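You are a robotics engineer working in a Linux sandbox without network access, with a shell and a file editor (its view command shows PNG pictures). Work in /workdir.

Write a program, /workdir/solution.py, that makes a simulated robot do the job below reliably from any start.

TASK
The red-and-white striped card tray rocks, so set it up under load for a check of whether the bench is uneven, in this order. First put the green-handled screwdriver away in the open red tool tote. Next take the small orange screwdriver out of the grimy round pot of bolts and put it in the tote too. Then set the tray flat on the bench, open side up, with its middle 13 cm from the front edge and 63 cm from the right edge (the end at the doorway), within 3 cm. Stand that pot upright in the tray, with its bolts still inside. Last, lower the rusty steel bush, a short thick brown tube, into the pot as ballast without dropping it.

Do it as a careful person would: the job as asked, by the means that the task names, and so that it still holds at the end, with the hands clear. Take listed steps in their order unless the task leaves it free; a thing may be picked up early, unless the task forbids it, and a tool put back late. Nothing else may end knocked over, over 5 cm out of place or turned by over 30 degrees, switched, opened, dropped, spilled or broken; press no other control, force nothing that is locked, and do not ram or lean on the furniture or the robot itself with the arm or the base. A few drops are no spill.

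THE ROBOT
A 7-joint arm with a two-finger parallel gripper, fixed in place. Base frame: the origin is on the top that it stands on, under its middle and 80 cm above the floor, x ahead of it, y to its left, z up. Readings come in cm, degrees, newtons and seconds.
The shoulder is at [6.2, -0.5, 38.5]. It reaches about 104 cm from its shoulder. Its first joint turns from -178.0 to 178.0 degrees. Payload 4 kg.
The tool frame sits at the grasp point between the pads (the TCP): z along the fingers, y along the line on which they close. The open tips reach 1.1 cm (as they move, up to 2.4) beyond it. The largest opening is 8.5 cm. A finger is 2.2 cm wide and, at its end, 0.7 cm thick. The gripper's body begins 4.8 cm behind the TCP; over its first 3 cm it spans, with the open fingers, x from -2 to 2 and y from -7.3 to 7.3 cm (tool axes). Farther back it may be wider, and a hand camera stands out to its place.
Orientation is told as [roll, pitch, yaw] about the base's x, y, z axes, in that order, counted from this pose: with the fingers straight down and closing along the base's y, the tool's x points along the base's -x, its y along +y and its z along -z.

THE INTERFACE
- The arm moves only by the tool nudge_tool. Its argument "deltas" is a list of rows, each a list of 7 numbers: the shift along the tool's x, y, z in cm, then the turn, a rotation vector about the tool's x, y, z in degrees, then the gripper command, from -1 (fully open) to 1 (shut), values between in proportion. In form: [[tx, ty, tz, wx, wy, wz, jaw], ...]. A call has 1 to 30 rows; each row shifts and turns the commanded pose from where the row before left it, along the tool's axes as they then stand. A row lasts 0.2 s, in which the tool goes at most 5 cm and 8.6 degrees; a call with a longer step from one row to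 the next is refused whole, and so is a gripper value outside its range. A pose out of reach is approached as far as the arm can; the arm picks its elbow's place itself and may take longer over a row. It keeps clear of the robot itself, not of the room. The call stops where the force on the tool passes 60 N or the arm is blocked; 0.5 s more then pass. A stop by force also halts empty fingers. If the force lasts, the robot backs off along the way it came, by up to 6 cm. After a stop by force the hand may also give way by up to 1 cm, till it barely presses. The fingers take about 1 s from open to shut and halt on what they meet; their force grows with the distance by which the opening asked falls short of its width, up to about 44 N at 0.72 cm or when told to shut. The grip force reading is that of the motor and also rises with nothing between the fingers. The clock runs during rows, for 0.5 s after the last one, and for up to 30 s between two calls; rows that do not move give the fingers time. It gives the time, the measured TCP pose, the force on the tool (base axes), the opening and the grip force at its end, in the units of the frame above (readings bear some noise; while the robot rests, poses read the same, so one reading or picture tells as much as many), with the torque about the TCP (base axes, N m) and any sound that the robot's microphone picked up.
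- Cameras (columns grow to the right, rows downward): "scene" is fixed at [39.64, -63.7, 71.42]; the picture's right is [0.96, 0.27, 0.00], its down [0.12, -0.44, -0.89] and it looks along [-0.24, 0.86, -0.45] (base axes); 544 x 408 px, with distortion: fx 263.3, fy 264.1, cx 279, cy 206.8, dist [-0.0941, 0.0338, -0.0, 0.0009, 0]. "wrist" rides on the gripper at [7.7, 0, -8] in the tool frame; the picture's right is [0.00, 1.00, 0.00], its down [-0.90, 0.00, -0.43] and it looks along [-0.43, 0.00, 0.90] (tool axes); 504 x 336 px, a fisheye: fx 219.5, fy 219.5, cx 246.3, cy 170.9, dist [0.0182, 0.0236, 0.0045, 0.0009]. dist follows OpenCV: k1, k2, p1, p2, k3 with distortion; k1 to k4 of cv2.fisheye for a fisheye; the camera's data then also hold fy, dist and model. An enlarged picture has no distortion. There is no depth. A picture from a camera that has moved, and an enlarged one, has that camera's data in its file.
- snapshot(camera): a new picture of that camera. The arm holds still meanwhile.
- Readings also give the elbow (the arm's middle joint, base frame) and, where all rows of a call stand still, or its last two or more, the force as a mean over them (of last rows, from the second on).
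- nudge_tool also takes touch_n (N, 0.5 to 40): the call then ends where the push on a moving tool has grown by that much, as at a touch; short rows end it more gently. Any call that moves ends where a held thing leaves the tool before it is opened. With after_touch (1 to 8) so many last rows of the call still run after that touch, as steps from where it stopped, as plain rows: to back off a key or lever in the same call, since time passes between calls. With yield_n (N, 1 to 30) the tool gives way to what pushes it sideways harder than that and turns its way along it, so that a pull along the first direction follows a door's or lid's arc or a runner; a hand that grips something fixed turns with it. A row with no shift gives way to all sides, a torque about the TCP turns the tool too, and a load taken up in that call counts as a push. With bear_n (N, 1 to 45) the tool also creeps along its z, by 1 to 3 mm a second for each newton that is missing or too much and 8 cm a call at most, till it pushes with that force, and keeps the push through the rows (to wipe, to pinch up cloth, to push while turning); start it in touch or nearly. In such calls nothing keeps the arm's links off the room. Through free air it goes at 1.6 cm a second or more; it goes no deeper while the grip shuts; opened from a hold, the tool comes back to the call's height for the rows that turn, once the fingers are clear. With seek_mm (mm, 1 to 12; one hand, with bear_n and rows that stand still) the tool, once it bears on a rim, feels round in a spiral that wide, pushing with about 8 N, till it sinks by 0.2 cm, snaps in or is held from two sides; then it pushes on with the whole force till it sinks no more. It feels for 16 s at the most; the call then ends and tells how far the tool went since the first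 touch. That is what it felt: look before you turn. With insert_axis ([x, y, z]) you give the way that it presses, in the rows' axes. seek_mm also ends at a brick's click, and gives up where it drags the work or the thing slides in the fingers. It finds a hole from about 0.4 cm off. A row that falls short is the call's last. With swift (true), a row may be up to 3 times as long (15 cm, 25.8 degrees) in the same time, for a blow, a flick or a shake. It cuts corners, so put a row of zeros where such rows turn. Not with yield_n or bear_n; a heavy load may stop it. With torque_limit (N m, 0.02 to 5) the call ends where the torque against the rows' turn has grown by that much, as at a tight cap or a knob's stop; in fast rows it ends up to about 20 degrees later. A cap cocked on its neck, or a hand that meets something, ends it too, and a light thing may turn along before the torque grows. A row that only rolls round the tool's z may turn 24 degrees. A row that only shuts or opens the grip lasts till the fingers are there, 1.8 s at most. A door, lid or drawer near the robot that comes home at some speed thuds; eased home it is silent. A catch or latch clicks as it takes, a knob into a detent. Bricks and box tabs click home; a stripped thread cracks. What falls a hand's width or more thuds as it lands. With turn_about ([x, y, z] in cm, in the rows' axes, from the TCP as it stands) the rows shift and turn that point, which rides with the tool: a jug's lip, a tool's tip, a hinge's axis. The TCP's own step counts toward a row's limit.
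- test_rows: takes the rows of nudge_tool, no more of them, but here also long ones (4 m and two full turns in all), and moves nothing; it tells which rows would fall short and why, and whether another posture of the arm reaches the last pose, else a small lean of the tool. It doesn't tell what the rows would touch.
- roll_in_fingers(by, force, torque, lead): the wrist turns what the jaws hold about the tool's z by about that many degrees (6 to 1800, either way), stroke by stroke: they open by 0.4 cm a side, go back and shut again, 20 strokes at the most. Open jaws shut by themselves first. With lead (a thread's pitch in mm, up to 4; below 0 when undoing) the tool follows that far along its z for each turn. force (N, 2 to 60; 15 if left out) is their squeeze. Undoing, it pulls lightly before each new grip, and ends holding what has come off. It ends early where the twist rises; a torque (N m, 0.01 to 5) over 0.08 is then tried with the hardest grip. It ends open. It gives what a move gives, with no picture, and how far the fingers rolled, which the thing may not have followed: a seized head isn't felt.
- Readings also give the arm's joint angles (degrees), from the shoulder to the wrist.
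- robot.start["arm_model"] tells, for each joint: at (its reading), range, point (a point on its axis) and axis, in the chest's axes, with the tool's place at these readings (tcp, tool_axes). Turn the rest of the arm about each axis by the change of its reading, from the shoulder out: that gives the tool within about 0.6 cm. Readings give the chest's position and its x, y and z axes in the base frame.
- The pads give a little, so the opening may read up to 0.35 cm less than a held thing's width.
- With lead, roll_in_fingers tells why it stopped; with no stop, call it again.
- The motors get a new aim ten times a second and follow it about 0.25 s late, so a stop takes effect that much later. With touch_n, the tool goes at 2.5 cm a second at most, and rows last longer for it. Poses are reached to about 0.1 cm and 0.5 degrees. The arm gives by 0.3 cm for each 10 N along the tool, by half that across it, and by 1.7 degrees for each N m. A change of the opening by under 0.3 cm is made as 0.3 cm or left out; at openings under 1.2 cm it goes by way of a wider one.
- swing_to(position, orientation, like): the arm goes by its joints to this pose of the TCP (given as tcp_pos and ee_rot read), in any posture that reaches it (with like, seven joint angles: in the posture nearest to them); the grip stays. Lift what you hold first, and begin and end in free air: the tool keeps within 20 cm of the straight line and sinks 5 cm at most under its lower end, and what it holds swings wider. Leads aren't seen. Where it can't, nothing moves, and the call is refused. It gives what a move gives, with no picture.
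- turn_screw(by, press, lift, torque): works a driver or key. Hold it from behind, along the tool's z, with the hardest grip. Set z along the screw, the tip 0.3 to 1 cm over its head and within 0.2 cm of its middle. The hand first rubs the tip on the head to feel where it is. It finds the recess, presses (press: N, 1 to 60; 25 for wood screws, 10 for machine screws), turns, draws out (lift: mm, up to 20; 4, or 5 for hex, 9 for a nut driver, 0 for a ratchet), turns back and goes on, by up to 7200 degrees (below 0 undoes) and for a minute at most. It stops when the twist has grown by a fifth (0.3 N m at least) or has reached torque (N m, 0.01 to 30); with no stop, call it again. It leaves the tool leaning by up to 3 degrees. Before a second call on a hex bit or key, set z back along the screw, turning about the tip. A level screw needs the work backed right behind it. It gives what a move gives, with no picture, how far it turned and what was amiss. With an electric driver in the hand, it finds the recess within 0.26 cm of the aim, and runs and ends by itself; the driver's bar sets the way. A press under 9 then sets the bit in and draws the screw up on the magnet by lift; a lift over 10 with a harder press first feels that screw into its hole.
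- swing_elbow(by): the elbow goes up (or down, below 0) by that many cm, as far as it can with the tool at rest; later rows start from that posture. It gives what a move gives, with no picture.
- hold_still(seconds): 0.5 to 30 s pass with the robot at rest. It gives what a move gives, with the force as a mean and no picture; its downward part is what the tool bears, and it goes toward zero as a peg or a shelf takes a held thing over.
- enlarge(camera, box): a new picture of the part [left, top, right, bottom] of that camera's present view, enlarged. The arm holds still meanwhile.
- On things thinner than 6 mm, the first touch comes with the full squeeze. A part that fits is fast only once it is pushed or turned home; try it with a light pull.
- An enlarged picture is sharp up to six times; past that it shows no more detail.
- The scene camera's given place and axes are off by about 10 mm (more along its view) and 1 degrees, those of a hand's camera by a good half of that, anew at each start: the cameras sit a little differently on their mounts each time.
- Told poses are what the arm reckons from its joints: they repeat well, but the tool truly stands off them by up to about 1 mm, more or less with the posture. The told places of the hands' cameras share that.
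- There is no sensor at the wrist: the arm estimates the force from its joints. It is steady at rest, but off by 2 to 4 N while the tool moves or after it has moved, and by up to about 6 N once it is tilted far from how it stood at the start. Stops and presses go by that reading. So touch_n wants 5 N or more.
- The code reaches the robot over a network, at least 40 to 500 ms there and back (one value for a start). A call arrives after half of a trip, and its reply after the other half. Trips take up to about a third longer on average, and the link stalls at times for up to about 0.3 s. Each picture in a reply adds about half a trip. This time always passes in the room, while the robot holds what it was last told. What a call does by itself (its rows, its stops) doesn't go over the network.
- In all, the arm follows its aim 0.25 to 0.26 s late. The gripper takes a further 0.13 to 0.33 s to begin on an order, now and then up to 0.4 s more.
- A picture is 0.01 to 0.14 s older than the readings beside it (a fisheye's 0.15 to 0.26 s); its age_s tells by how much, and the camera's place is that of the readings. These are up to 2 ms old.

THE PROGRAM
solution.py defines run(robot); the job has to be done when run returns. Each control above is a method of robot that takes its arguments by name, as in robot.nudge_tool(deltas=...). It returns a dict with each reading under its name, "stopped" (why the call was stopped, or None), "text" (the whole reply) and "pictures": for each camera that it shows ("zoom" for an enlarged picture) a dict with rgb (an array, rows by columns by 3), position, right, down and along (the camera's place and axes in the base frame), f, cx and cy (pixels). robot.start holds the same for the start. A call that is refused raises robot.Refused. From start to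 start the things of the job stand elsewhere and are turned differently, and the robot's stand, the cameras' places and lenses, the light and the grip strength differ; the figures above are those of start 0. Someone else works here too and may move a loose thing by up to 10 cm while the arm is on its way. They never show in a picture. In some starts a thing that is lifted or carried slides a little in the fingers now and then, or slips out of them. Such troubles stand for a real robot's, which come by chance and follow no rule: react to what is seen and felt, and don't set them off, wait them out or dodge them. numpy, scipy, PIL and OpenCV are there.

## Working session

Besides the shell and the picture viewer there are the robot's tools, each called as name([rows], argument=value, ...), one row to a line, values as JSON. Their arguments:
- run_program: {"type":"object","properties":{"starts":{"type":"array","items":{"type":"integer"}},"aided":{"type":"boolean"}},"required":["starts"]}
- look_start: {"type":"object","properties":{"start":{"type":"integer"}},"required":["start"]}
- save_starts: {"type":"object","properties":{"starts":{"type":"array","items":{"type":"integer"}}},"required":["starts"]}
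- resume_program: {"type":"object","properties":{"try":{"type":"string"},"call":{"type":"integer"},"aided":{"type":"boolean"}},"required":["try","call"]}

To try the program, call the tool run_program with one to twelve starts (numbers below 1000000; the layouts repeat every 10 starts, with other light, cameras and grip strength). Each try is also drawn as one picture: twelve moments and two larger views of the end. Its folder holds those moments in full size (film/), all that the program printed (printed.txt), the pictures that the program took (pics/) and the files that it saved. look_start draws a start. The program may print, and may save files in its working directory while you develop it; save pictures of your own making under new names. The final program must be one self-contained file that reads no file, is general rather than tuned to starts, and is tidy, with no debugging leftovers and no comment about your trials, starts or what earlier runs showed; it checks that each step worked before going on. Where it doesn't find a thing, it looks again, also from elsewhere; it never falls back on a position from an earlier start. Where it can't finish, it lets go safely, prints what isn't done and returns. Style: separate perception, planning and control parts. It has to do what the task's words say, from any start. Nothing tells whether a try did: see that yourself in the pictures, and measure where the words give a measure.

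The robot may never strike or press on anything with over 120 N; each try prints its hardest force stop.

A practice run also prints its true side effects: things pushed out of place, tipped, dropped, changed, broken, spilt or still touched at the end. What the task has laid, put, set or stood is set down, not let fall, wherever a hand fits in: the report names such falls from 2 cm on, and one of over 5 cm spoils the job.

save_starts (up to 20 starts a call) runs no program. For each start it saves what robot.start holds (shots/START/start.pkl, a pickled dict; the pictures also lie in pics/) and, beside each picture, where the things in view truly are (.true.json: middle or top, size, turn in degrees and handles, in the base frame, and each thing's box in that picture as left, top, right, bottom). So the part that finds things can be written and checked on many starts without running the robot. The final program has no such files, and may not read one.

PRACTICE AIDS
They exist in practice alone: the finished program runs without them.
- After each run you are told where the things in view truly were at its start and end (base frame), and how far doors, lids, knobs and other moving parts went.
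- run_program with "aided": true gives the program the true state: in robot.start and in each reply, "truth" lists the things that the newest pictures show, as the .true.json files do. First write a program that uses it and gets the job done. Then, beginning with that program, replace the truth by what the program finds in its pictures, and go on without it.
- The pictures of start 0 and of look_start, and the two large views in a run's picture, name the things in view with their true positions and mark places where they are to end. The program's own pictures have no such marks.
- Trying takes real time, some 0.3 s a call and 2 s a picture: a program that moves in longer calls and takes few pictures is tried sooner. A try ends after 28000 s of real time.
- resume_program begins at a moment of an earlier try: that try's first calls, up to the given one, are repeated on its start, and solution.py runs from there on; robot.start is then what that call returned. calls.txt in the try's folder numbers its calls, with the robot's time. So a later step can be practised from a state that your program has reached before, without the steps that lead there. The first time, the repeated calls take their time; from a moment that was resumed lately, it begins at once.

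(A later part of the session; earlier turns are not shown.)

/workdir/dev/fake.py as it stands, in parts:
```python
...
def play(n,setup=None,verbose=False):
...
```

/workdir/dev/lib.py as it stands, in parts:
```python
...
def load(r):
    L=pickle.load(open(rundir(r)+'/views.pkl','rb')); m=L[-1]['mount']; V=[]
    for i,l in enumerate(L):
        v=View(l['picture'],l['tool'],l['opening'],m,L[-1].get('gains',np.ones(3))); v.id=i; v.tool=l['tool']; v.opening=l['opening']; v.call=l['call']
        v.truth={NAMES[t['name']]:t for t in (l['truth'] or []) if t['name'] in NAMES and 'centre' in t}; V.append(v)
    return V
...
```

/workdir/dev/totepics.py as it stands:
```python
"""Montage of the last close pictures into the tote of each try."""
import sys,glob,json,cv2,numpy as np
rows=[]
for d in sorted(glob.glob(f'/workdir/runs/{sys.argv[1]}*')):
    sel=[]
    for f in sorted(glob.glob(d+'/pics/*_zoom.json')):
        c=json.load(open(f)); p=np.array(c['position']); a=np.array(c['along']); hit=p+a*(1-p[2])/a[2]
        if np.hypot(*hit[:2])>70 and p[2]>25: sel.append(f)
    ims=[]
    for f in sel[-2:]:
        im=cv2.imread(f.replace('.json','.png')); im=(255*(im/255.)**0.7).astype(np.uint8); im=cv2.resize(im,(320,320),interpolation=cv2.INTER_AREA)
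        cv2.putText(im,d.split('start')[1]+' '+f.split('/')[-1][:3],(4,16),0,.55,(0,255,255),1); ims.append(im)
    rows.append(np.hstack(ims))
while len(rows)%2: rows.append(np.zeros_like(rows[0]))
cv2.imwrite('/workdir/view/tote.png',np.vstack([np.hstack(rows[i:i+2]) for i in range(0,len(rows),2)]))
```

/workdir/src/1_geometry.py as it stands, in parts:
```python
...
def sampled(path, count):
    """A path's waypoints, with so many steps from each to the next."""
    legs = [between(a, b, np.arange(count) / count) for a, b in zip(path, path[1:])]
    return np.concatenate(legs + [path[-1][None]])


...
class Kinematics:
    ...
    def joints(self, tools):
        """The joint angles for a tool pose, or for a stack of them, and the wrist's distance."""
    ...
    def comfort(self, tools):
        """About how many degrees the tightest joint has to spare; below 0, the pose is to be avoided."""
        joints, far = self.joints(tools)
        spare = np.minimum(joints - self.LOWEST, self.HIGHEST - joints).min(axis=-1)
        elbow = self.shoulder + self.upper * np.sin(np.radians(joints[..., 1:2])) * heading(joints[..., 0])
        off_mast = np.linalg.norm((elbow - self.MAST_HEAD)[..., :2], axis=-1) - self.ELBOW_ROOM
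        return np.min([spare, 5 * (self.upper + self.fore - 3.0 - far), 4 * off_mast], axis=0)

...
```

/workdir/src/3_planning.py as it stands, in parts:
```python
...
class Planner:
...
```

```bash
cd /workdir; python3 dev/totepics.py 033; cat > dev/cams.py <<'E'
import sys,glob,json,numpy as np
np.set_printoptions(suppress=True,precision=1,linewidth=200)
for f in sorted(glob.glob(f'/workdir/runs/{sys.argv[1]}/pics/*_zoom.json')):
    c=json.load(open(f)); p=np.array(c['position']); a=np.array(c['along']); print(f.split('/')[-1][:3],p,(p+a*(1-p[2])/a[2])[:2], {k:v for k,v in c.items() if k in('time','call')})
E
python3 dev/cams.py 033_start587317; awk '{printf "%s:%s:%s ", $1,$2,substr($4,1,7)}' runs/033_start587317/calls.txt
```

```text
004 [63.5  1.9 55.6] [63.1  2.1] {}
008 [47.4 42.3 55.6] [47.3 42. ] {}
013 [42.6 28.4 44.7] [42.8 29. ] {}
017 [36.3 37.8 47.2] [22.7 22.4] {}
021 [57.4 39.9 45.8] [61.6 51.5] {}
026 [37.7 59.1 45.7] [49.2 62. ] {}
031 [26.6 43.8 44.7] [26.1 43. ] {}
035 [24.1 29.3 29. ] [12.5 15.6] {}
039 [17.6 27.  30.4] [22.6 17.8] {}
047 [65.8 42.6 47.4] [53.6 53.2] {}
052 [41.1 66.7 47.7] [51.7 55.3] {}
057 [23.8 29.4 28.7] [17.8 14.7] {}
062 [17.8 26.5 30.1] [22.4 17.9] {}
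070 [31.  11.4  9.7] [18.7 20.6] {}
105 [59.8 44.1 31.1] [76.7 71.8] {}
126 [52.9 47.4 33.9] [53.6 55.6] {}
130 [62.7 39.4 31.5] [53.3 55. ] {}
135 [43.5 47.9 31. ] [35.3 33.9] {}
138 [42.3 29.1 31. ] [36.1 44.2] {}
146 [35.5 39.3 18.7] [43.5 38.4] {}
166 [38.4 56.6 28.6] [65.2 76.4] {}
186 [42.8 50.9 33.5] [58.2 53.3] {}
189 [34.6 60.4 31. ] [61.7 53.3] {}
192 [29.  22.8 26.3] [25.7 10.4] {}
196 [26.2 16.8 27.8] [24.5  9.9] {}
199 [40.7 33.3 27.6] [48.4 32.5] {}
202 [51.8 44.8 26.6] [48.4 32.2] {}
205 [38.5 41.5 29.8] [34.7 27.4] {}
209 [27.1 30.5 30.8] [36.2 29. ] {}
215 [31.9 42.6 18.8] [31.8 34.1] {}
222 [31.8 42.6 15.4] [31.9 35.7] {}
227 [35.4 53.8 15.4] [35.4 47. ] {}
238 [29.9 23.5 26.4] [20.7  9.9] {}
241 [24.3 15.6 28. ] [27.5 11.8] {}
244 [40.7 33.4 27.4] [48.3 32.4] {}
247 [51.8 44.8 26.6] [47.4 31.8] {}
251 [42.2 53.  29.8] [35.6 37.8] {}
254 [28.8 39.8 29.9] [42.  42.5] {}
262 [30.6 16.9 15.8] [25.6 21.8] {}
268 [30.7 16.9 12.5] [26.8 20.8] {}
274 [39.7 33.9 12.5] [35.8 37.8] {}
285 [39.  40.6 26.3] [25.5 31.3] {}
289 [29.9 31.7 27.8] [25.9 33.8] {}
295 [50.1 30.6 18.8] [50.1 39. ] {}
302 [50.2 30.4 17.6] [50.3 38.3] {}
307 [36.8 25.6 17.5] [36.7 33.3] {}
309 [36.8 25.6 17.5] [36.7 33.3] {}
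322 [38.  40.  26.4] [24.8 30.6] {}
325 [29.1 31.  27.8] [24.9 33.3] {}
330 [28.8 30.5 28.4] [24.6 32.7] {}
333 [37.9 39.4 27. ] [24.2 30. ] {}
338 [43.  46.3 20.1] [34.  46.2] {}
344 [43.2 46.3 16.7] [35.6 46.4] {}
351 [42.3 43.9 23.9] [31.3 43.9] {}
356 [37.5 31.5 23.9] [26.6 31.4] {}
358 [37.5 31.5 23.9] [26.6 31.4] {}
371 [28.9 30.8 27.8] [24.9 32.9] {}
374 [38.1 39.5 26.4] [24.7 30.4] {}
1:7.8:swing_t 2:9.0:hold_st 3:9.1:enlarge 4:12.3:swing_t 5:13.4:hold_st 6:13.6:enlarge 7:18.4:nudge_t 8:20.3:swing_e 9:21.5:hold_st 10:21.6:enlarge 11:26.0:nudge_t 12:27.2:hold_st 13:27.3:enlarge 14:30.5:nudge_t 15:31.7:hold_st 16:31.8:enlarge 17:36.4:nudge_t 18:39.2:swing_e 19:40.4:hold_st 20:40.5:enlarge 21:43.3:nudge_t 22:44.6:swing_e 23:45.8:hold_st 24:46.0:enlarge 25:60.2:nudge_t 26:61.3:hold_st 27:61.5:enlarge 28:67.6:nudge_t 29:68.8:hold_st 30:69.0:enlarge 31:79.5:nudge_t 32:81.4:nudge_t 33:82.5:nudge_t 34:86.8:nudge_t 35:88.0:hold_st 36:88.1:enlarge 37:90.9:nudge_t 38:93.4:swing_e 39:94.6:hold_st 40:94.8:enlarge 41:99.2:nudge_t 42:101.0:swing_e 43:102.2:hold_st 44:102.3:enlarge 45:104.8:nudge_t 46:106.0:swing_e 47:107.2:hold_st 48:107.3:enlarge 49:116.6:nudge_t 50:118.5:nudge_t 51:120.3:nudge_t 52:123.0:nudge_t 53:124.1:hold_st 54:124.3:enlarge 55:127.0:nudge_t 56:128.7:nudge_t 57:129.9:nudge_t 58:131.3:nudge_t 59:132.5:hold_st 60:133.3:nudge_t 61:134.2:nudge_t 62:135.0:nudge_t 63:136.2:hold_st 64:137.4:nudge_t 65:138.7:nudge_t 66:140.0:nudge_t 67:141.1:hold_st 68:143.2:nudge_t 69:145.2:nudge_t 70:147.5:nudge_t 71:148.7:hold_st 72:150.5:nudge_t 73:151.7:swing_e 74:153.8:nudge_t 75:154.9:swing_e 76:155.8:nudge_t 77:156.9:hold_st 78:158.2:nudge_t 79:159.5:swing_e 80:161.1:nudge_t 81:162.6:swing_e 82:163.8:hold_st 83:164.9:hold_st 84:165.1:enlarge 85:169.8:nudge_t 86:171.8:nudge_t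 87:175.5:nudge_t 88:178.9:nudge_t 89:182.6:nudge_t 90:183.7:hold_st 91:185.2:nudge_t 92:186.8:nudge_t 93:190.3:nudge_t 94:194.0:nudge_t 95:196.0:nudge_t 96:200.3:nudge_t 97:201.5:nudge_t 98:203.4:nudge_t 99:208.5:nudge_t 100:209.7:hold_st 101:209.8:enlarge 102:212.1:nudge_t 103:215.4:swing_e 104:216.5:hold_st 105:216.7:enlarge 106:220.6:nudge_t 107:221.8:swing_e 108:222.9:hold_st 109:223.1:enlarge 110:226.7:nudge_t 111:227.8:hold_st 112:228.0:enlarge 113:237.9:nudge_t 114:240.6:nudge_t 115:242.7:swing_e 116:244.6:nudge_t 117:247.2:nudge_t 118:248.4:hold_st 119:248.6:enlarge 120:251.4:nudge_t 121:253.1:nudge_t 122:254.4:nudge_t 123:256.5:nudge_t 124:257.7:hold_st 125:258.7:nudge_t 126:259.8:nudge_t 127:261.8:nudge_t 128:263.0:hold_st 129:264.2:nudge_t 130:265.5:nudge_t 131:266.4:nudge_t 132:267.5:hold_st 133:269.2:nudge_t 134:271.0:nudge_t 135:272.1:hold_st 136:273.3:hold_st 137:273.5:enlarge 138:277.4:nudge_t 139:279.6:nudge_t 140:284.0:nudge_t 141:287.7:nudge_t 142:291.5:nudge_t 143:292.6:hold_st 144:294.1:nudge_t 145:295.8:nudge_t 146:299.4:nudge_t 147:303.7:nudge_t 148:305.9:nudge_t 149:309.4:nudge_t 150:311.4:nudge_t 151:313.3:nudge_t 152:316.4:nudge_t 153:317.6:hold_st 154:317.8:enlarge 155:319.9:nudge_t 156:321.1:hold_st 157:321.2:enlarge 158:326.0:nudge_t 159:327.2:hold_st 160:327.3:enlarge 161:328.9:nudge_t 162:330.1:hold_st 163:330.2:enlarge 164:334.2:nudge_t 165:335.3:hold_st 166:335.5:enlarge 167:338.0:nudge_t 168:339.2:hold_st 169:339.3:enlarge 170:344.7:nudge_t 171:345.8:hold_st 172:346.0:enlarge 173:348.4:nudge_t 174:349.6:hold_st 175:349.7:enlarge 176:352.9:nudge_t 177:354.6:swing_e 178:356.1:nudge_t 179:358.8:nudge_t 180:359.9:hold_st 181:360.1:enlarge 182:363.0:nudge_t 183:365.3:nudge_t 184:366.6:nudge_t 185:367.8:hold_st 186:369.0:hold_st 187:369.1:enlarge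 188:370.9:nudge_t 189:372.7:nudge_t 190:373.9:hold_st 191:375.0:hold_st 192:375.2:enlarge 193:376.3:nudge_t 194:377.2:nudge_t 195:379.6:nudge_t 196:380.8:hold_st 197:382.2:nudge_t 198:386.5:nudge_t 199:388.3:nudge_t 200:391.5:nudge_t 201:392.6:hold_st 202:392.8:enlarge 203:396.4:nudge_t 204:397.5:hold_st 205:397.7:enlarge 206:401.2:nudge_t 207:402.4:hold_st 208:402.6:enlarge 209:405.0:nudge_t 210:406.1:hold_st 211:406.3:enlarge 212:411.6:nudge_t 213:412.7:hold_st 214:412.9:enlarge 215:416.1:nudge_t 216:417.2:hold_st 217:417.4:enlarge 218:425.0:nudge_t 219:427.2:nudge_t 220:428.8:swing_e 221:430.8:nudge_t 222:433.3:nudge_t 223:434.4:hold_st 224:434.6:enlarge 225:437.5:nudge_t 226:439.5:nudge_t 227:440.8:nudge_t 228:442.0:hold_st 229:443.3:hold_st 230:443.4:enlarge 231:445.8:nudge_t 232:447.9:nudge_t 233:449.4:swing_e 234:450.6:hold_st 235:451.7:hold_st 236:451.9:enlarge 237:453.1:nudge_t 238:454.1:nudge_t 239:456.6:nudge_t 240:457.8:hold_st 241:459.4:nudge_t 242:463.7:nudge_t 243:465.7:nudge_t 244:469.3:nudge_t 245:470.4:hold_st 246:470.6:enlarge 247:473.0:nudge_t 248:474.7:swing_e 249:475.9:hold_st 250:476.0:enlarge 251:482.2:nudge_t 252:484.2:nudge_t 253:486.7:nudge_t 254:487.9:hold_st 255:488.0:enlarge 256:490.7:nudge_t 257:492.4:nudge_t 258:493.6:nudge_t 259:494.7:nudge_t 260:495.9:hold_st 261:497.1:hold_st 262:497.2:enlarge 263:499.2:nudge_t 264:501.1:nudge_t 265:502.2:hold_st 266:503.4:hold_st 267:503.6:enlarge 268:505.0:hold_st 269:505.2:enlarge 270:507.3:nudge_t 271:508.9:nudge_t 272:510.4:nudge_t 273:512.0:nudge_t 274:514.8:nudge_t 275:515.9:hold_st 276:517.4:nudge_t 277:521.8:nudge_t 278:523.9:nudge_t 279:529.0:nudge_t 280:530.2:hold_st 281:530.4:enlarge 282:532.8:nudge_t 283:534.0:hold_st 284:534.1:enlarge 285:536.5:nudge_t 286:537.5:swing_e 287:538.6:hold_st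 288:538.8:enlarge 289:541.2:nudge_t 290:542.4:hold_st 291:542.5:enlarge 292:550.1:nudge_t 293:551.7:nudge_t 294:554.4:nudge_t 295:555.5:hold_st 296:555.7:enlarge 297:558.6:nudge_t 298:560.7:nudge_t 299:562.0:nudge_t 300:563.2:hold_st 301:564.4:hold_st 302:564.5:enlarge 303:565.8:nudge_t 304:566.8:nudge_t 305:568.5:nudge_t 306:569.6:hold_st 307:570.8:hold_st 308:570.9:enlarge 309:573.0:nudge_t 310:574.6:nudge_t 311:575.8:hold_st 312:576.9:hold_st 313:577.1:enlarge 314:578.6:hold_st 315:578.8:enlarge 316:579.9:nudge_t 317:582.7:nudge_t 318:583.8:nudge_t 319:586.3:nudge_t 320:587.5:hold_st 321:588.9:nudge_t 322:593.2:nudge_t 323:594.8:nudge_t 324:596.4:nudge_t 325:597.4:swing_e 326:598.5:hold_st 327:598.7:enlarge 328:601.1:nudge_t 329:602.3:hold_st 330:602.4:enlarge 
```

View /workdir/runs/033_start587317/film.png

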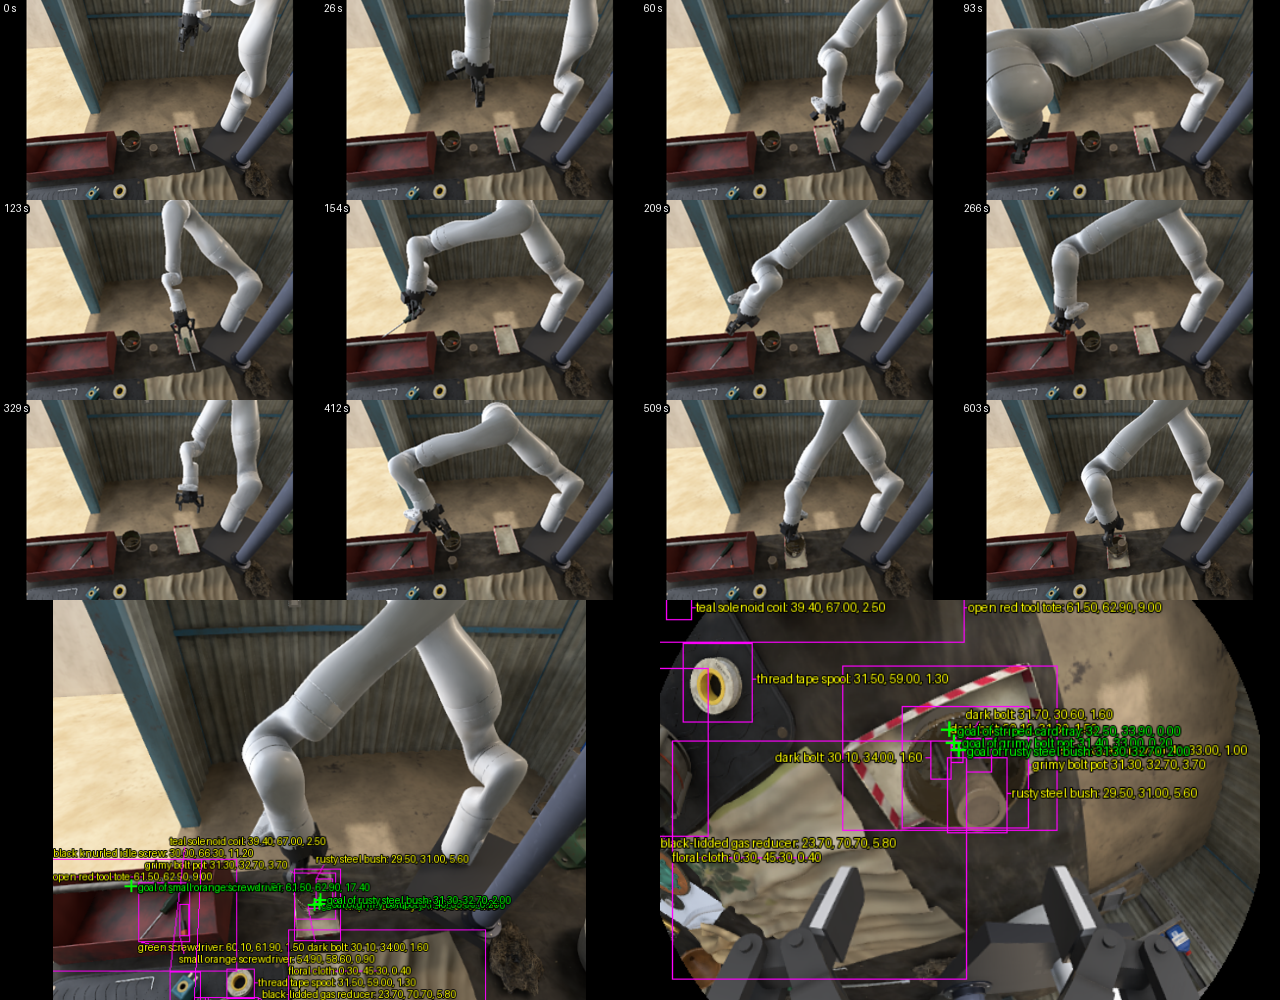

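```bash
cd /workdir; cmp solution.py dev/old/final_1.py && cat > solution.py <<'E'
def run(robot):
    print(robot.start["text"])
E
```

```text
(no output)
```

resume_program(try="runs/033_start587317", call=31)

```text
start 587317: the program ran to its end; ended at 80 s after 0 calls; force stops 0; side effects: none; picture: runs/034_start587317/film.png
truly, at the start (base frame, cm): green screwdriver middle [16.2, 23.8, 2.5], turned 135.0 degrees; open red tool tote middle [61.5, 62.9, 9.0], turned 45.0 degrees; small orange screwdriver middle [45.4, 38.2, 3.1], turned 60.0 degrees; striped card tray middle [23.3, 16.8, 1.1], turned 135.0 degrees; bench front strip top [32.5, 33.9, 0.0], turned 45.0 degrees; grimy bolt pot middle [45.3, 38.2, 3.3], turned 45.0 degrees; striped card tray top [23.3, 16.8, 0.2], turned 135.0 degrees; rusty steel bush middle [32.0, 34.9, 3.3], turned 87.0 degrees
truly, at the end (base frame, cm): green screwdriver middle [16.2, 23.8, 2.5], turned 135.0 degrees; open red tool tote middle [61.5, 62.9, 9.0], turned 45.0 degrees; small orange screwdriver middle [45.4, 38.2, 3.1], turned 60.0 degrees; striped card tray middle [23.3, 16.8, 1.1], turned 135.0 degrees; bench front strip top [32.5, 33.9, 0.0], turned 45.0 degrees; grimy bolt pot middle [45.3, 38.2, 3.3], turned 45.0 degrees; striped card tray top [23.3, 16.8, 0.2], turned 135.0 degrees; rusty steel bush middle [32.0, 34.9, 3.3], turned 87.0 degrees; dark bolt middle [44.2, 37.1, 1.2], turned 49.0 degrees; dark bolt middle [45.8, 36.1, 1.2], turned 45.0 degrees; dark bolt middle [44.1, 39.4, 1.2], turned 42.0 degrees; floral cloth middle [0.3, 45.3, 0.4], its own corners [[-1.2, 17.6, 0.1], [26.9, 48.1, 0.1], [2.6, 72.3, 0.1], [-26.3, 41.2, 0.1]], 84% lying open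; cotton waste wad middle [-16.3, 15.1, 2.0]; thread tape spool middle [31.5, 59.0, 1.3], turned 55.0 degrees
time: 79.5
tcp_pos: [23.29, 18.87, 16.38]
ee_rot: [-18.0, 11.3, -130.9]
force: [-1.0, -1.3, -0.8]
moment: [0.31, -0.11, -0.07]
gripper_width: 8.52
gripper_force: 0.0
joint angles: [-27.0, 65.4, -85.9, 145.2, 82.0, 46.8, -66.1]
elbow: [39.41, -18.21, 56.6]
out of reach, approached as far as the arm can: row 16 (row 16: joint 4 at its end (1 is at the shoulder); short by 0.4 cm and 4.0 degrees)
joints allow a turn about the tool's z of: [200.0, -250.0]
chest position: [0.01, -0.01, 38.48]
chest axes: [[1.0, 0.0, 0.0], [0.0, 1.0, 0.0], [0.0, 0.0, 1.0]]
```

resume_program(try="runs/033_start587317", call=30)

```text
start 587317: the program ran to its end; ended at 69 s after 0 calls; force stops 0; side effects: none; picture: runs/035_start587317/film.png
truly, at the start (base frame, cm): green screwdriver middle [16.2, 23.8, 2.5], turned 135.0 degrees; open red tool tote middle [61.5, 62.9, 9.0], turned 45.0 degrees; small orange screwdriver middle [45.4, 38.2, 3.1], turned 60.0 degrees; striped card tray middle [23.3, 16.8, 1.1], turned 135.0 degrees; bench front strip top [32.5, 33.9, 0.0], turned 45.0 degrees; grimy bolt pot middle [45.3, 38.2, 3.3], turned 45.0 degrees; striped card tray top [23.3, 16.8, 0.2], turned 135.0 degrees; rusty steel bush middle [32.0, 34.9, 3.3], turned 87.0 degrees
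truly, at the end (base frame, cm): green screwdriver middle [16.2, 23.8, 2.5], turned 135.0 degrees; open red tool tote middle [61.5, 62.9, 9.0], turned 45.0 degrees; small orange screwdriver middle [45.4, 38.2, 3.1], turned 60.0 degrees; striped card tray middle [23.3, 16.8, 1.1], turned 135.0 degrees; bench front strip top [32.5, 33.9, 0.0], turned 45.0 degrees; grimy bolt pot middle [45.3, 38.2, 3.3], turned 45.0 degrees; striped card tray top [23.3, 16.8, 0.2], turned 135.0 degrees; rusty steel bush middle [32.0, 34.9, 3.3], turned 87.0 degrees; dark bolt middle [45.8, 36.1, 1.2], turned 45.0 degrees; floral cloth middle [0.3, 45.3, 0.4], its own corners [[-1.2, 17.6, 0.1], [26.9, 48.1, 0.1], [2.6, 72.3, 0.1], [-26.3, 41.2, 0.1]], 84% lying open; cotton waste wad middle [-16.3, 15.1, 2.0]; thread tape spool middle [31.5, 59.0, 1.3], turned 55.0 degrees
1.81 times; it has an f, cx and cy of its own
```

resume_program(try="runs/033_start587317", call=32)

```text
start 587317: the program ran to its end; ended at 81 s after 0 calls; force stops 0; side effects: none; picture: runs/036_start587317/film.png
truly, at the start (base frame, cm): green screwdriver middle [16.2, 23.8, 2.5], turned 135.0 degrees; open red tool tote middle [61.5, 62.9, 9.0], turned 45.0 degrees; small orange screwdriver middle [45.4, 38.2, 3.1], turned 60.0 degrees; striped card tray middle [23.3, 16.8, 1.1], turned 135.0 degrees; bench front strip top [32.5, 33.9, 0.0], turned 45.0 degrees; grimy bolt pot middle [45.3, 38.2, 3.3], turned 45.0 degrees; striped card tray top [23.3, 16.8, 0.2], turned 135.0 degrees; rusty steel bush middle [32.0, 34.9, 3.3], turned 87.0 degrees
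truly, at the end (base frame, cm): green screwdriver middle [16.2, 23.8, 2.5], turned 135.0 degrees; open red tool tote middle [61.5, 62.9, 9.0], turned 45.0 degrees; small orange screwdriver middle [45.4, 38.2, 3.1], turned 60.0 degrees; striped card tray middle [23.3, 16.8, 1.1], turned 135.0 degrees; bench front strip top [32.5, 33.9, 0.0], turned 45.0 degrees; grimy bolt pot middle [45.3, 38.2, 3.3], turned 45.0 degrees; striped card tray top [23.3, 16.8, 0.2], turned 135.0 degrees; rusty steel bush middle [32.0, 34.9, 3.3], turned 87.0 degrees; dark bolt middle [45.8, 36.1, 1.2], turned 45.0 degrees; floral cloth middle [0.3, 45.3, 0.4], its own corners [[-1.2, 17.6, 0.1], [26.9, 48.1, 0.1], [2.6, 72.3, 0.1], [-26.3, 41.2, 0.1]], 84% lying open; thread tape spool middle [31.5, 59.0, 1.3], turned 55.0 degrees; cotton waste wad middle [-16.3, 15.1, 2.0]
time: 81.4
tcp_pos: [24.63, 19.47, 15.65]
ee_rot: [-21.2, -2.7, -151.0]
force: [0.6, -0.5, -1.0]
moment: [0.1, -0.03, 0.13]
gripper_width: 8.52
gripper_force: 0.0
joint angles: [-25.8, 66.7, -81.9, 136.9, 70.0, 47.8, -73.9]
elbow: [40.11, -17.71, 55.7]
joints allow a turn about the tool's z of: [240.0, -270.0]
chest position: [0.01, -0.01, 38.48]
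chest axes: [[1.0, 0.0, 0.0], [0.0, 1.0, 0.0], [0.0, 0.0, 1.0]]
```

```bash
cd /workdir; cp dev/old/final_1.py solution.py; md5sum solution.py
```

```text
872a821a373f3f08370137b75e3dc535  solution.py
```

```bash
cd /workdir; md5sum solution.py dev/old/final_1.py; cat src/[1-5]_*.py | md5sum; cat dev/tail.py; sed -n 70,120p dev/fake.py
```

```text
872a821a373f3f08370137b75e3dc535  solution.py
872a821a373f3f08370137b75e3dc535  dev/old/final_1.py
872a821a373f3f08370137b75e3dc535  -


# ---------------- development logging
import pickle as _pk, time as _tm, traceback as _tb
np.set_printoptions(suppress=True, precision=2, linewidth=220)
_LOG = open("log.txt", "w"); _VIEWS = []; _ST = {"truth": {}, "n": 0, "t0": _tm.time()}
_NAMES = {"green screwdriver": GREEN, "small orange screwdriver": ORANGE, "striped card tray": TRAY, "grimy bolt pot": POT, "rusty steel bush": BUSH, "open red tool tote": TOTE}
def _log(*a):
    print(*a, file=_LOG, flush=True)
def _centre(shape, pose):
    off = {GREEN: 5.45, ORANGE: 2.6, TRAY: 1.05, POT: 3.3, BUSH: 0, TOTE: 9}[shape]
    return to_base(pose, (0, 0, off))
def _s(shape, s):
    if s is None: return "None"
    t = _ST["truth"].get(shape)
    e = "" if t is None else f" ERR {_centre(shape, s.pose) - t['centre']} tyaw {t['yaw']} ttilt {t['tilt']}/{tilt_of(s.pose):.0f}"
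    return f"{s.pose} e{s.edges:.2f} c{s.colour:.2f} s{s.seen:.2f}{e}"
class _Proxy:
    def __init__(s, r): s._r = r; s.start = r.start; s.Refused = r.Refused
    def __getattr__(s, name):
        f = getattr(s._r, name)
        def call(**k):
            try: r = f(**k)
            except s.Refused as e:
                _log("   REFUSED", name, e); raise
            _ST["n"] += 1
            for t in r.get("truth") or []:
                if t["name"] in _NAMES and "centre" in t:
                    sh = _NAMES[t["name"]]; o = _ST["truth"].get(sh); H = _ST.get("hand")
                    if H is not None and H.held is sh:
                        ax = Rotation.from_euler("xyz", r["ee_rot"], degrees=True).as_matrix() @ Arm.LEVEL if "ee_rot" in r else None
                        if ax is not None:
                            rel = (np.array(t["centre"]) - r["tcp_pos"]) @ ax
                            if _ST.get("rel") is None or np.abs(rel - _ST["rel"]).max() > 0.3:
                                _log(f"      truth in hand {rel} at {t['centre']} tilt {t['tilt']}"); _ST["rel"] = rel
                    elif o and (np.abs(np.subtract(o["centre"], t["centre"])).max() > 0.25 or abs(o["tilt"] - t["tilt"]) > 1):
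                        _log(f"      truth {t['name']}: {o['centre']} -> {t['centre']} yaw {t['yaw']} tilt {t['tilt']}")
                    _ST["truth"][_NAMES[t["name"]]] = t
            if name == "enlarge":
                _ST["last_truth"] = r.get("truth")
            elif name != "hold_still":
                _log(f"   #{_ST['n']} {name[:5]} {len(k.get('deltas', []))} {k.get('touch_n', '')} t{r['time']} p{r['tcp_pos']} r{r['ee_rot']} F{r['force']} w{r['gripper_width']}/{r['gripper_force']} q {[round(q) for q in r['joint angles'][1:]]}", (r["stopped"] or "")[:40], r.get("sound") or r.get("sounds") or "")
                if r["stopped"] and "as much as was asked" not in r["stopped"]: _log("      TEXT", r["stopped"])
            return r
        return call
_View = View
class View(_View):
    def __init__(s, picture, tool, opening, mount, gains):
        super().__init__(picture, tool, opening, mount, gains)
        s.id = len(_VIEWS)
        _VIEWS.append(dict(picture=picture, tool=tool, opening=opening, mount=mount, gains=gains, truth=_ST.get("last_truth"), call=_ST["n"]))
def _wrap_find(name):
    f = globals()[name]
    def g(*a, **k):
        t = _tm.process_time(); r = f(*a, **k)
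        shape = a[0] if not isinstance(a[0], list) else {"find_tote": TOTE, "find_tray": TRAY, "find_pot": POT}.get(name, BUSH)
        views = a[0] if isinstance(a[0], list) else a[1] if isinstance(a[1], list) else [a[1]]
        _log(f" {name} {shape.name} v{[v.id for v in views]} {_s(shape, r)} {_tm.process_time() - t:.1f}s")
        return r
    globals()[name] = g
for _n in [n for n in list(globals()) if n.startswith("find_") and n not in ("find_bench", "find_border", "find_bolts")]: _wrap_find(_n)
def _wrap_method(cls, name, result=True):
    f = getattr(cls, name)
    def fmt(x):
        if hasattr(x, "name"): return x.name
        if isinstance(x, Grasp): return f"Grasp({pose_of(x.tool)[:3]} z{x.tool[:3,2]} x{x.tool[:3,0]} c{x.cost:.1f})"
        if isinstance(x, np.ndarray): return f"F({x[:3,3]} z{x[:3,2]})" if x.shape == (4, 4) else str(x) if x.size < 8 else "arr"
        if isinstance(x, (tuple, list)): return "(" + ", ".join(map(fmt, x)) + ")"
        if isinstance(x, float): return f"{x:.2f}"
        return str(x)[:60]
    def g(s, *a, **k):
        t = _tm.process_time()
        if not result and name not in ("withdraw", "check_grip", "thread"): _log(f"{name.upper()} {fmt(a)}")
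        try: r = f(s, *a, **k)
        except Setback as e:
            if not getattr(e, "logged", 0): _log(f"!! SETBACK in {name}: {e}"); e.logged = 1
            raise
        if result: _log(f" {name} {fmt(a[:1])} -> {fmt(r)} {_tm.process_time() - t:.1f}s")
        return r
    setattr(cls, name, g)
for _c, _ns, _r in ((Job, "put_away park set_tray stand_pot lower_bush slide_tray", False), (Handler, "take_hold set_down let_go recover thread withdraw carry check_grip", False), (Handler, "lower", True),
                    (Scout, "locate survey search swing_out", False), (Scout, "in_hand glance", True), (Planner, "transfer tray_goal parking_spots tote_path", True)):
    for _n in _ns.split():
        if hasattr(_c, _n): _wrap_method(_c, _n, _r)
_fb, _cb = find_bench, colour_balance
def find_bench(*a):
    r = _fb(*a); _log(" bench", r); return r
def colour_balance(*a):
    r = _cb(*a); _log(" gains", r); return r
_convincing = convincing
def convincing(shape, s, *a, **k):
    r = _convincing(shape, s, *a, **k)
    import sys
    who = sys._getframe(1).f_code.co_name
    if False: _log(f"  conv[{who}] {shape.name} {r} {_s(shape, s)}")
    return r
_hi = Handler.__init__
def _hinit(s, *a): _hi(s, *a); _ST["hand"] = s
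Handler.__init__ = _hinit
_run = run
def run(robot):
    try: _run(_Proxy(robot))
    except Exception:
        _log(_tb.format_exc()); print(_tb.format_exc()[-600:])
    finally:
        _log("real", round(_tm.time() - _ST["t0"]), "cpu", round(_tm.process_time()))
        _pk.dump(_VIEWS, open("views.pkl", "wb"))
    g['find_in_hand']=lambda sh,*a: S(sh)
    g['assess']=lambda sh,v,at: Sighting(at,.9*(np.linalg.norm(at[:3,3]-P[sh][:3])<0.5),.9,1)
    def survey(self): self.world.set_bench(bench); self.world.poses.update({k:v.copy() for k,v in P.items()})
    Scout.survey=survey
    if setup: setup(R,P,bench)
    t=time.time(); left=job.do()
    print(n,'bush',(P[BUSH]-P[POT])[:3]@turn(UP,bench.azimuth),'LEFT' if left else 'ok',left or '',f'calls {R.n} pics {R.pics} {time.time()-t:.0f}s',{k:v for k,v in R.worst.items() if v[0]<(5 if k in('comfort','q7') else 0.3)},flush=True)
    return R
if __name__=='__main__':
    for n in map(int,sys.argv[1:]): play(n)
```

View /workdir/view/tote.png

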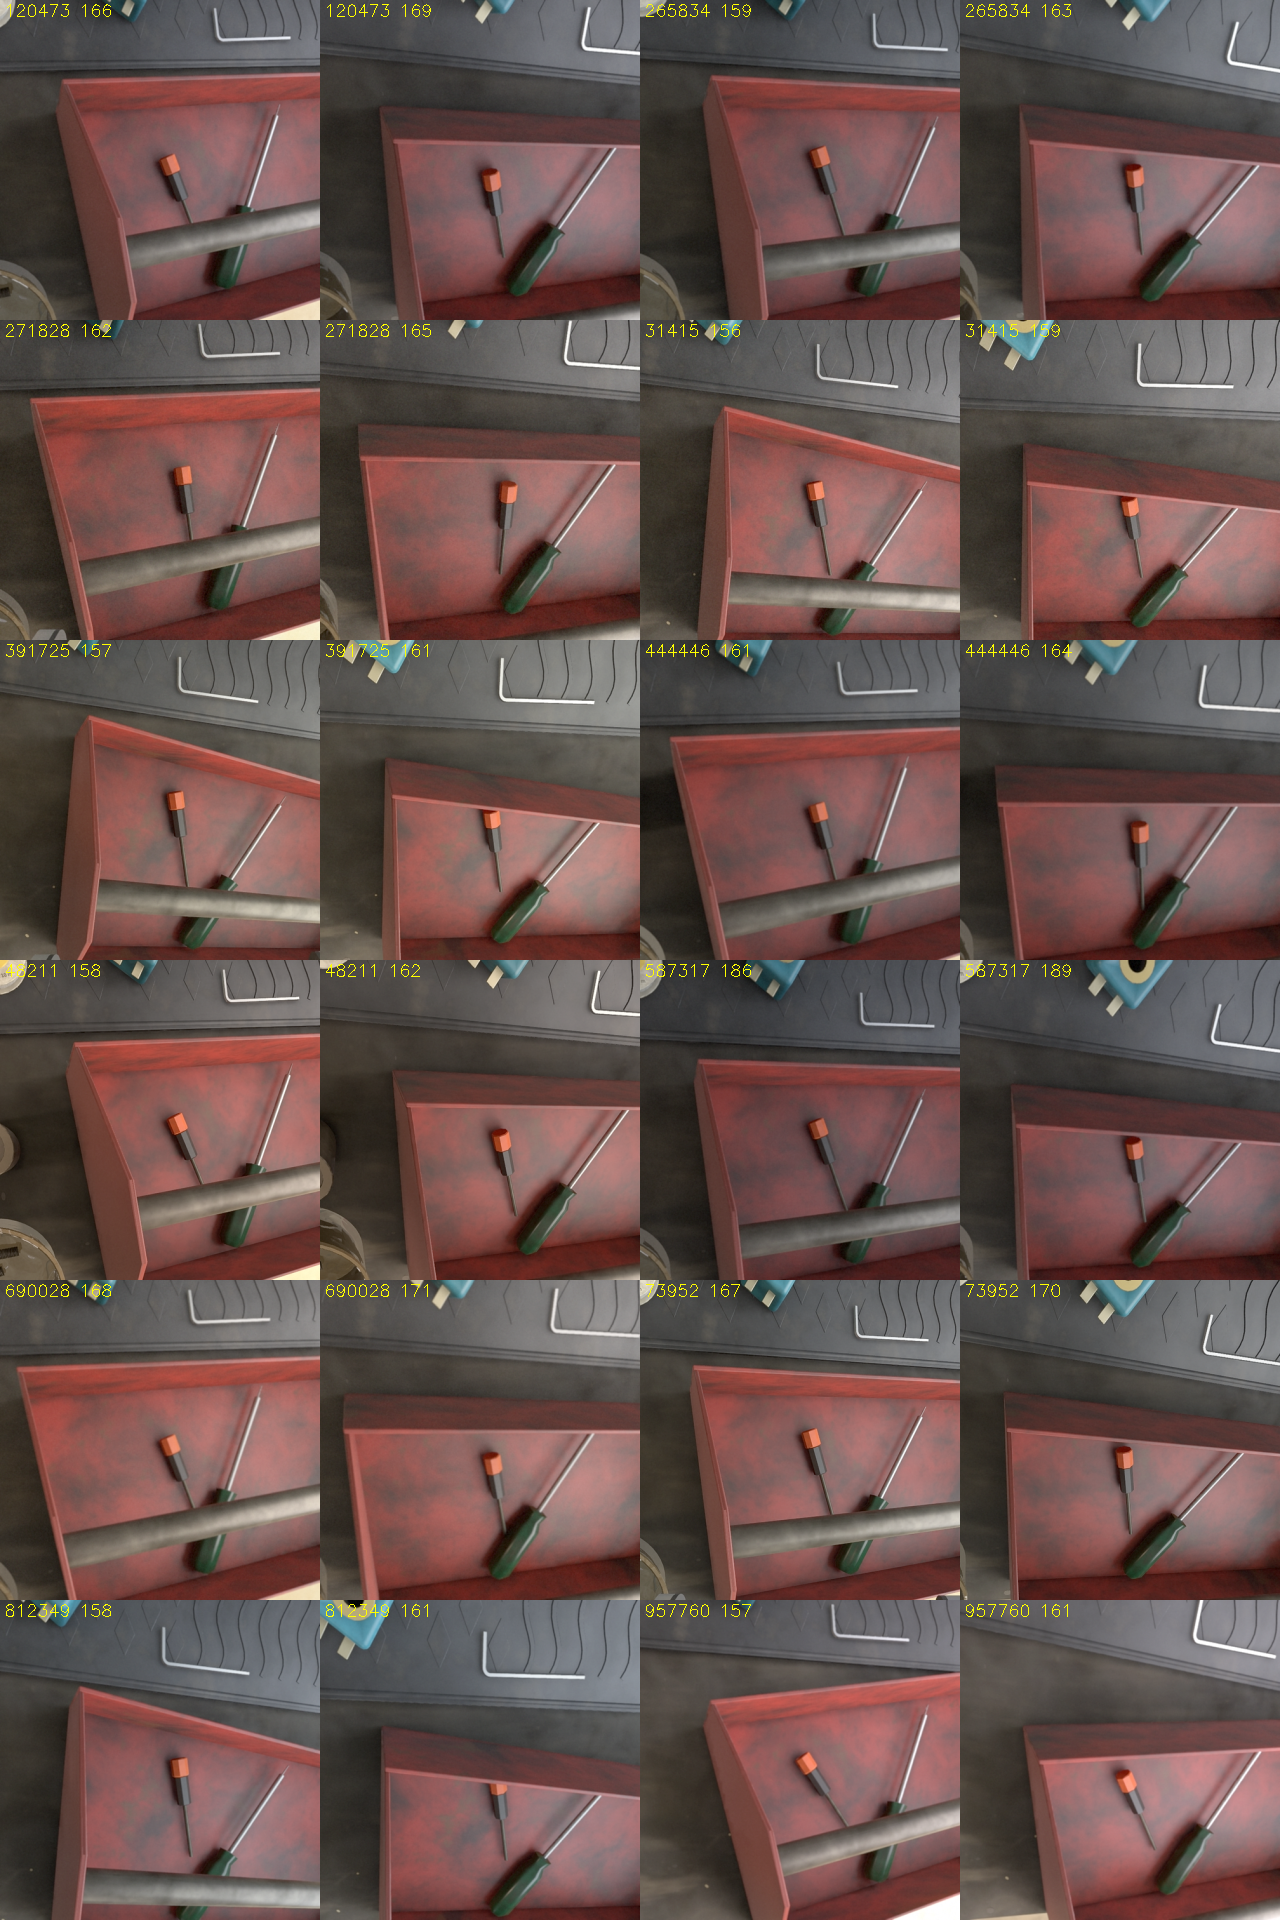

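```bash
cd /workdir; cat > dev/routes.py <<'E'
"""How far the elbow folds on the empty hand's routes, in dry runs with the things shifted a little."""
import sys
A=sys.argv[1:]; sys.argv=sys.argv[:1]
exec(open('/workdir/dev/fake.py').read())
R0=Planner.route; REC=[]
def route(s,start,goal):
    p=R0(s,start,goal); t=sampled([start]+p,10); q=s.kinematics.joints(t)[0]
    REC.append((q[:,3].max(),q[0,3],q[-1,3],s.kinematics.comfort(t).min(),start,goal,cur)); return p
Planner.route=route
for cur in map(int,A):
    k=len(REC); play(cur)
    for r in sorted(REC[k:],key=lambda r:-r[0])[:3]: print('    q4 max %.1f start %.1f end %.1f comfort %.1f'%r[:4],r[4][:3,3],r[5][:3,3])
E
python3 dev/routes.py 0 2 3 4 7 8 2>&1 | cut -c1-150
python3 - <<'E'
import pickle
print(pickle.load(open('/workdir/shots/7/start.pkl','rb'))['arm_model']['range'])
E
grep -h " q \[" runs/02[4-9]*/log.txt runs/03[01]*/log.txt | sed 's/.* q \[//; s/\].*//' | awk -F, '{print int($3)}' | sort -n | tail -40 | uniq -c
```

```text
0 bush [-2.5  0.1  4.9] ok  calls 175 pics 47 15s {'bend': (-16.83, 114), 'comfort': (-5.49, 3), 'bench': (0.09, 37), 'hand-pot o': (0.1, 169), 'high-
    q4 max 148.5 start 130.0 end 132.2 comfort -5.5 [22.1 20.5 21. ] [24.3 14.6 11. ]
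    q4 max 136.9 start 129.1 end 136.9 comfort 5.1 [26.5 14.8 19. ] [27.5 10.5 18.1]
    q4 max 136.9 start 136.9 end 109.2 comfort 5.1 [27.5 10.5 18.1] [45.5 30.  17.6]
2 bush [-2.5  0.1  4.9] ok  calls 161 pics 38 14s {'bend': (-14.62, 98), 'comfort': (-0.3, 78), 'bench': (0.22, 78), 'hand-pot o': (0.1, 155), 'high-g
    q4 max 136.1 start 119.4 end 123.1 comfort 6.9 [19.7 27.6 21.1] [24.1 18.7 10.8]
    q4 max 136.1 start 136.1 end 109.2 comfort 6.9 [26.2 14.5 18.3] [45.5 30.  17.6]
    q4 max 136.1 start 113.8 end 136.1 comfort 6.9 [29.5 18.4 17.6] [26.2 14.5 18.3]
3 bush [-2.5  0.1  4.9] ok  calls 176 pics 47 17s {'bend': (-15.51, 114), 'comfort': (-3.11, 3), 'bench': (0.08, 33), 'hand-card ': (0.26, 8), 'hand-p
    q4 max 146.1 start 135.5 end 127.3 comfort -3.1 [30.8 -0.5 21.2] [29.9 -5.7 10.5]
    q4 max 137.7 start 115.3 end 137.7 comfort 5.3 [34.1 -9.6 18.1] [ 27.8 -10.6  18.2]
    q4 max 137.7 start 118.7 end 137.7 comfort 5.3 [33.3 -9.2 18.4] [ 27.8 -10.6  18.2]
4 bush [-2.5  0.1  4.8] ok  calls 175 pics 47 14s {'bend': (-4.69, 114), 'comfort': (-0.3, 71), 'bench': (0.22, 71), 'hand-pot o': (0.1, 169), 'high-g
    q4 max 138.2 start 128.1 end 118.2 comfort 4.8 [18.9 29.1 21.5] [24.6 24.9 10.8]
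    q4 max 137.6 start 121.3 end 137.1 comfort 5.4 [21.5 26.5 19.3] [25.2 20.5 18.6]
    q4 max 137.1 start 106.1 end 137.1 comfort 5.9 [30.  24.6 17.6] [25.2 20.5 18.6]
7 bush [-2.5  0.1  4.8] ok  calls 175 pics 47 15s {'bend': (-15.11, 113), 'comfort': (-4.71, 3), 'bench': (0.22, 71), 'hand-pot o': (0.07, 169), 'high
    q4 max 147.7 start 128.7 end 131.6 comfort -4.7 [22.3 21.3 21.1] [24.6 15.4 11. ]
    q4 max 136.3 start 115.8 end 136.3 comfort 6.7 [30.6 16.1 18. ] [27.8 11.5 18.1]
    q4 max 136.3 start 136.3 end 109.2 comfort 6.7 [27.8 11.5 18.1] [45.5 30.  17.6]
8 bush [-2.5  0.1  4.8] ok  calls 177 pics 45 14s {'bend': (-14.47, 114), 'comfort': (-4.38, 3), 'bench': (0.21, 74), 'hand-orang': (-0.15, 75), 'hand
    q4 max 147.4 start 135.4 end 130.1 comfort -4.4 [31.9  4.  21.4] [30.5 -3.  11. ]
    q4 max 137.6 start 137.6 end 103.9 comfort 5.4 [36.7  6.5 17.9] [51.5 -0.6 15. ]
    q4 max 137.6 start 109.7 end 137.6 comfort 5.4 [42.8  3.2 19.2] [36.7  6.5 17.9]
[[-175.0, 175.0], [-126.0, 126.0], [-175.0, 175.0], [2.0, 145.0], [-175.0, 175.0], [-117.0, 117.0], [-175.0, 175.0]]
     10 139
      4 141
     14 142
      1 143
      3 144
      8 145
```

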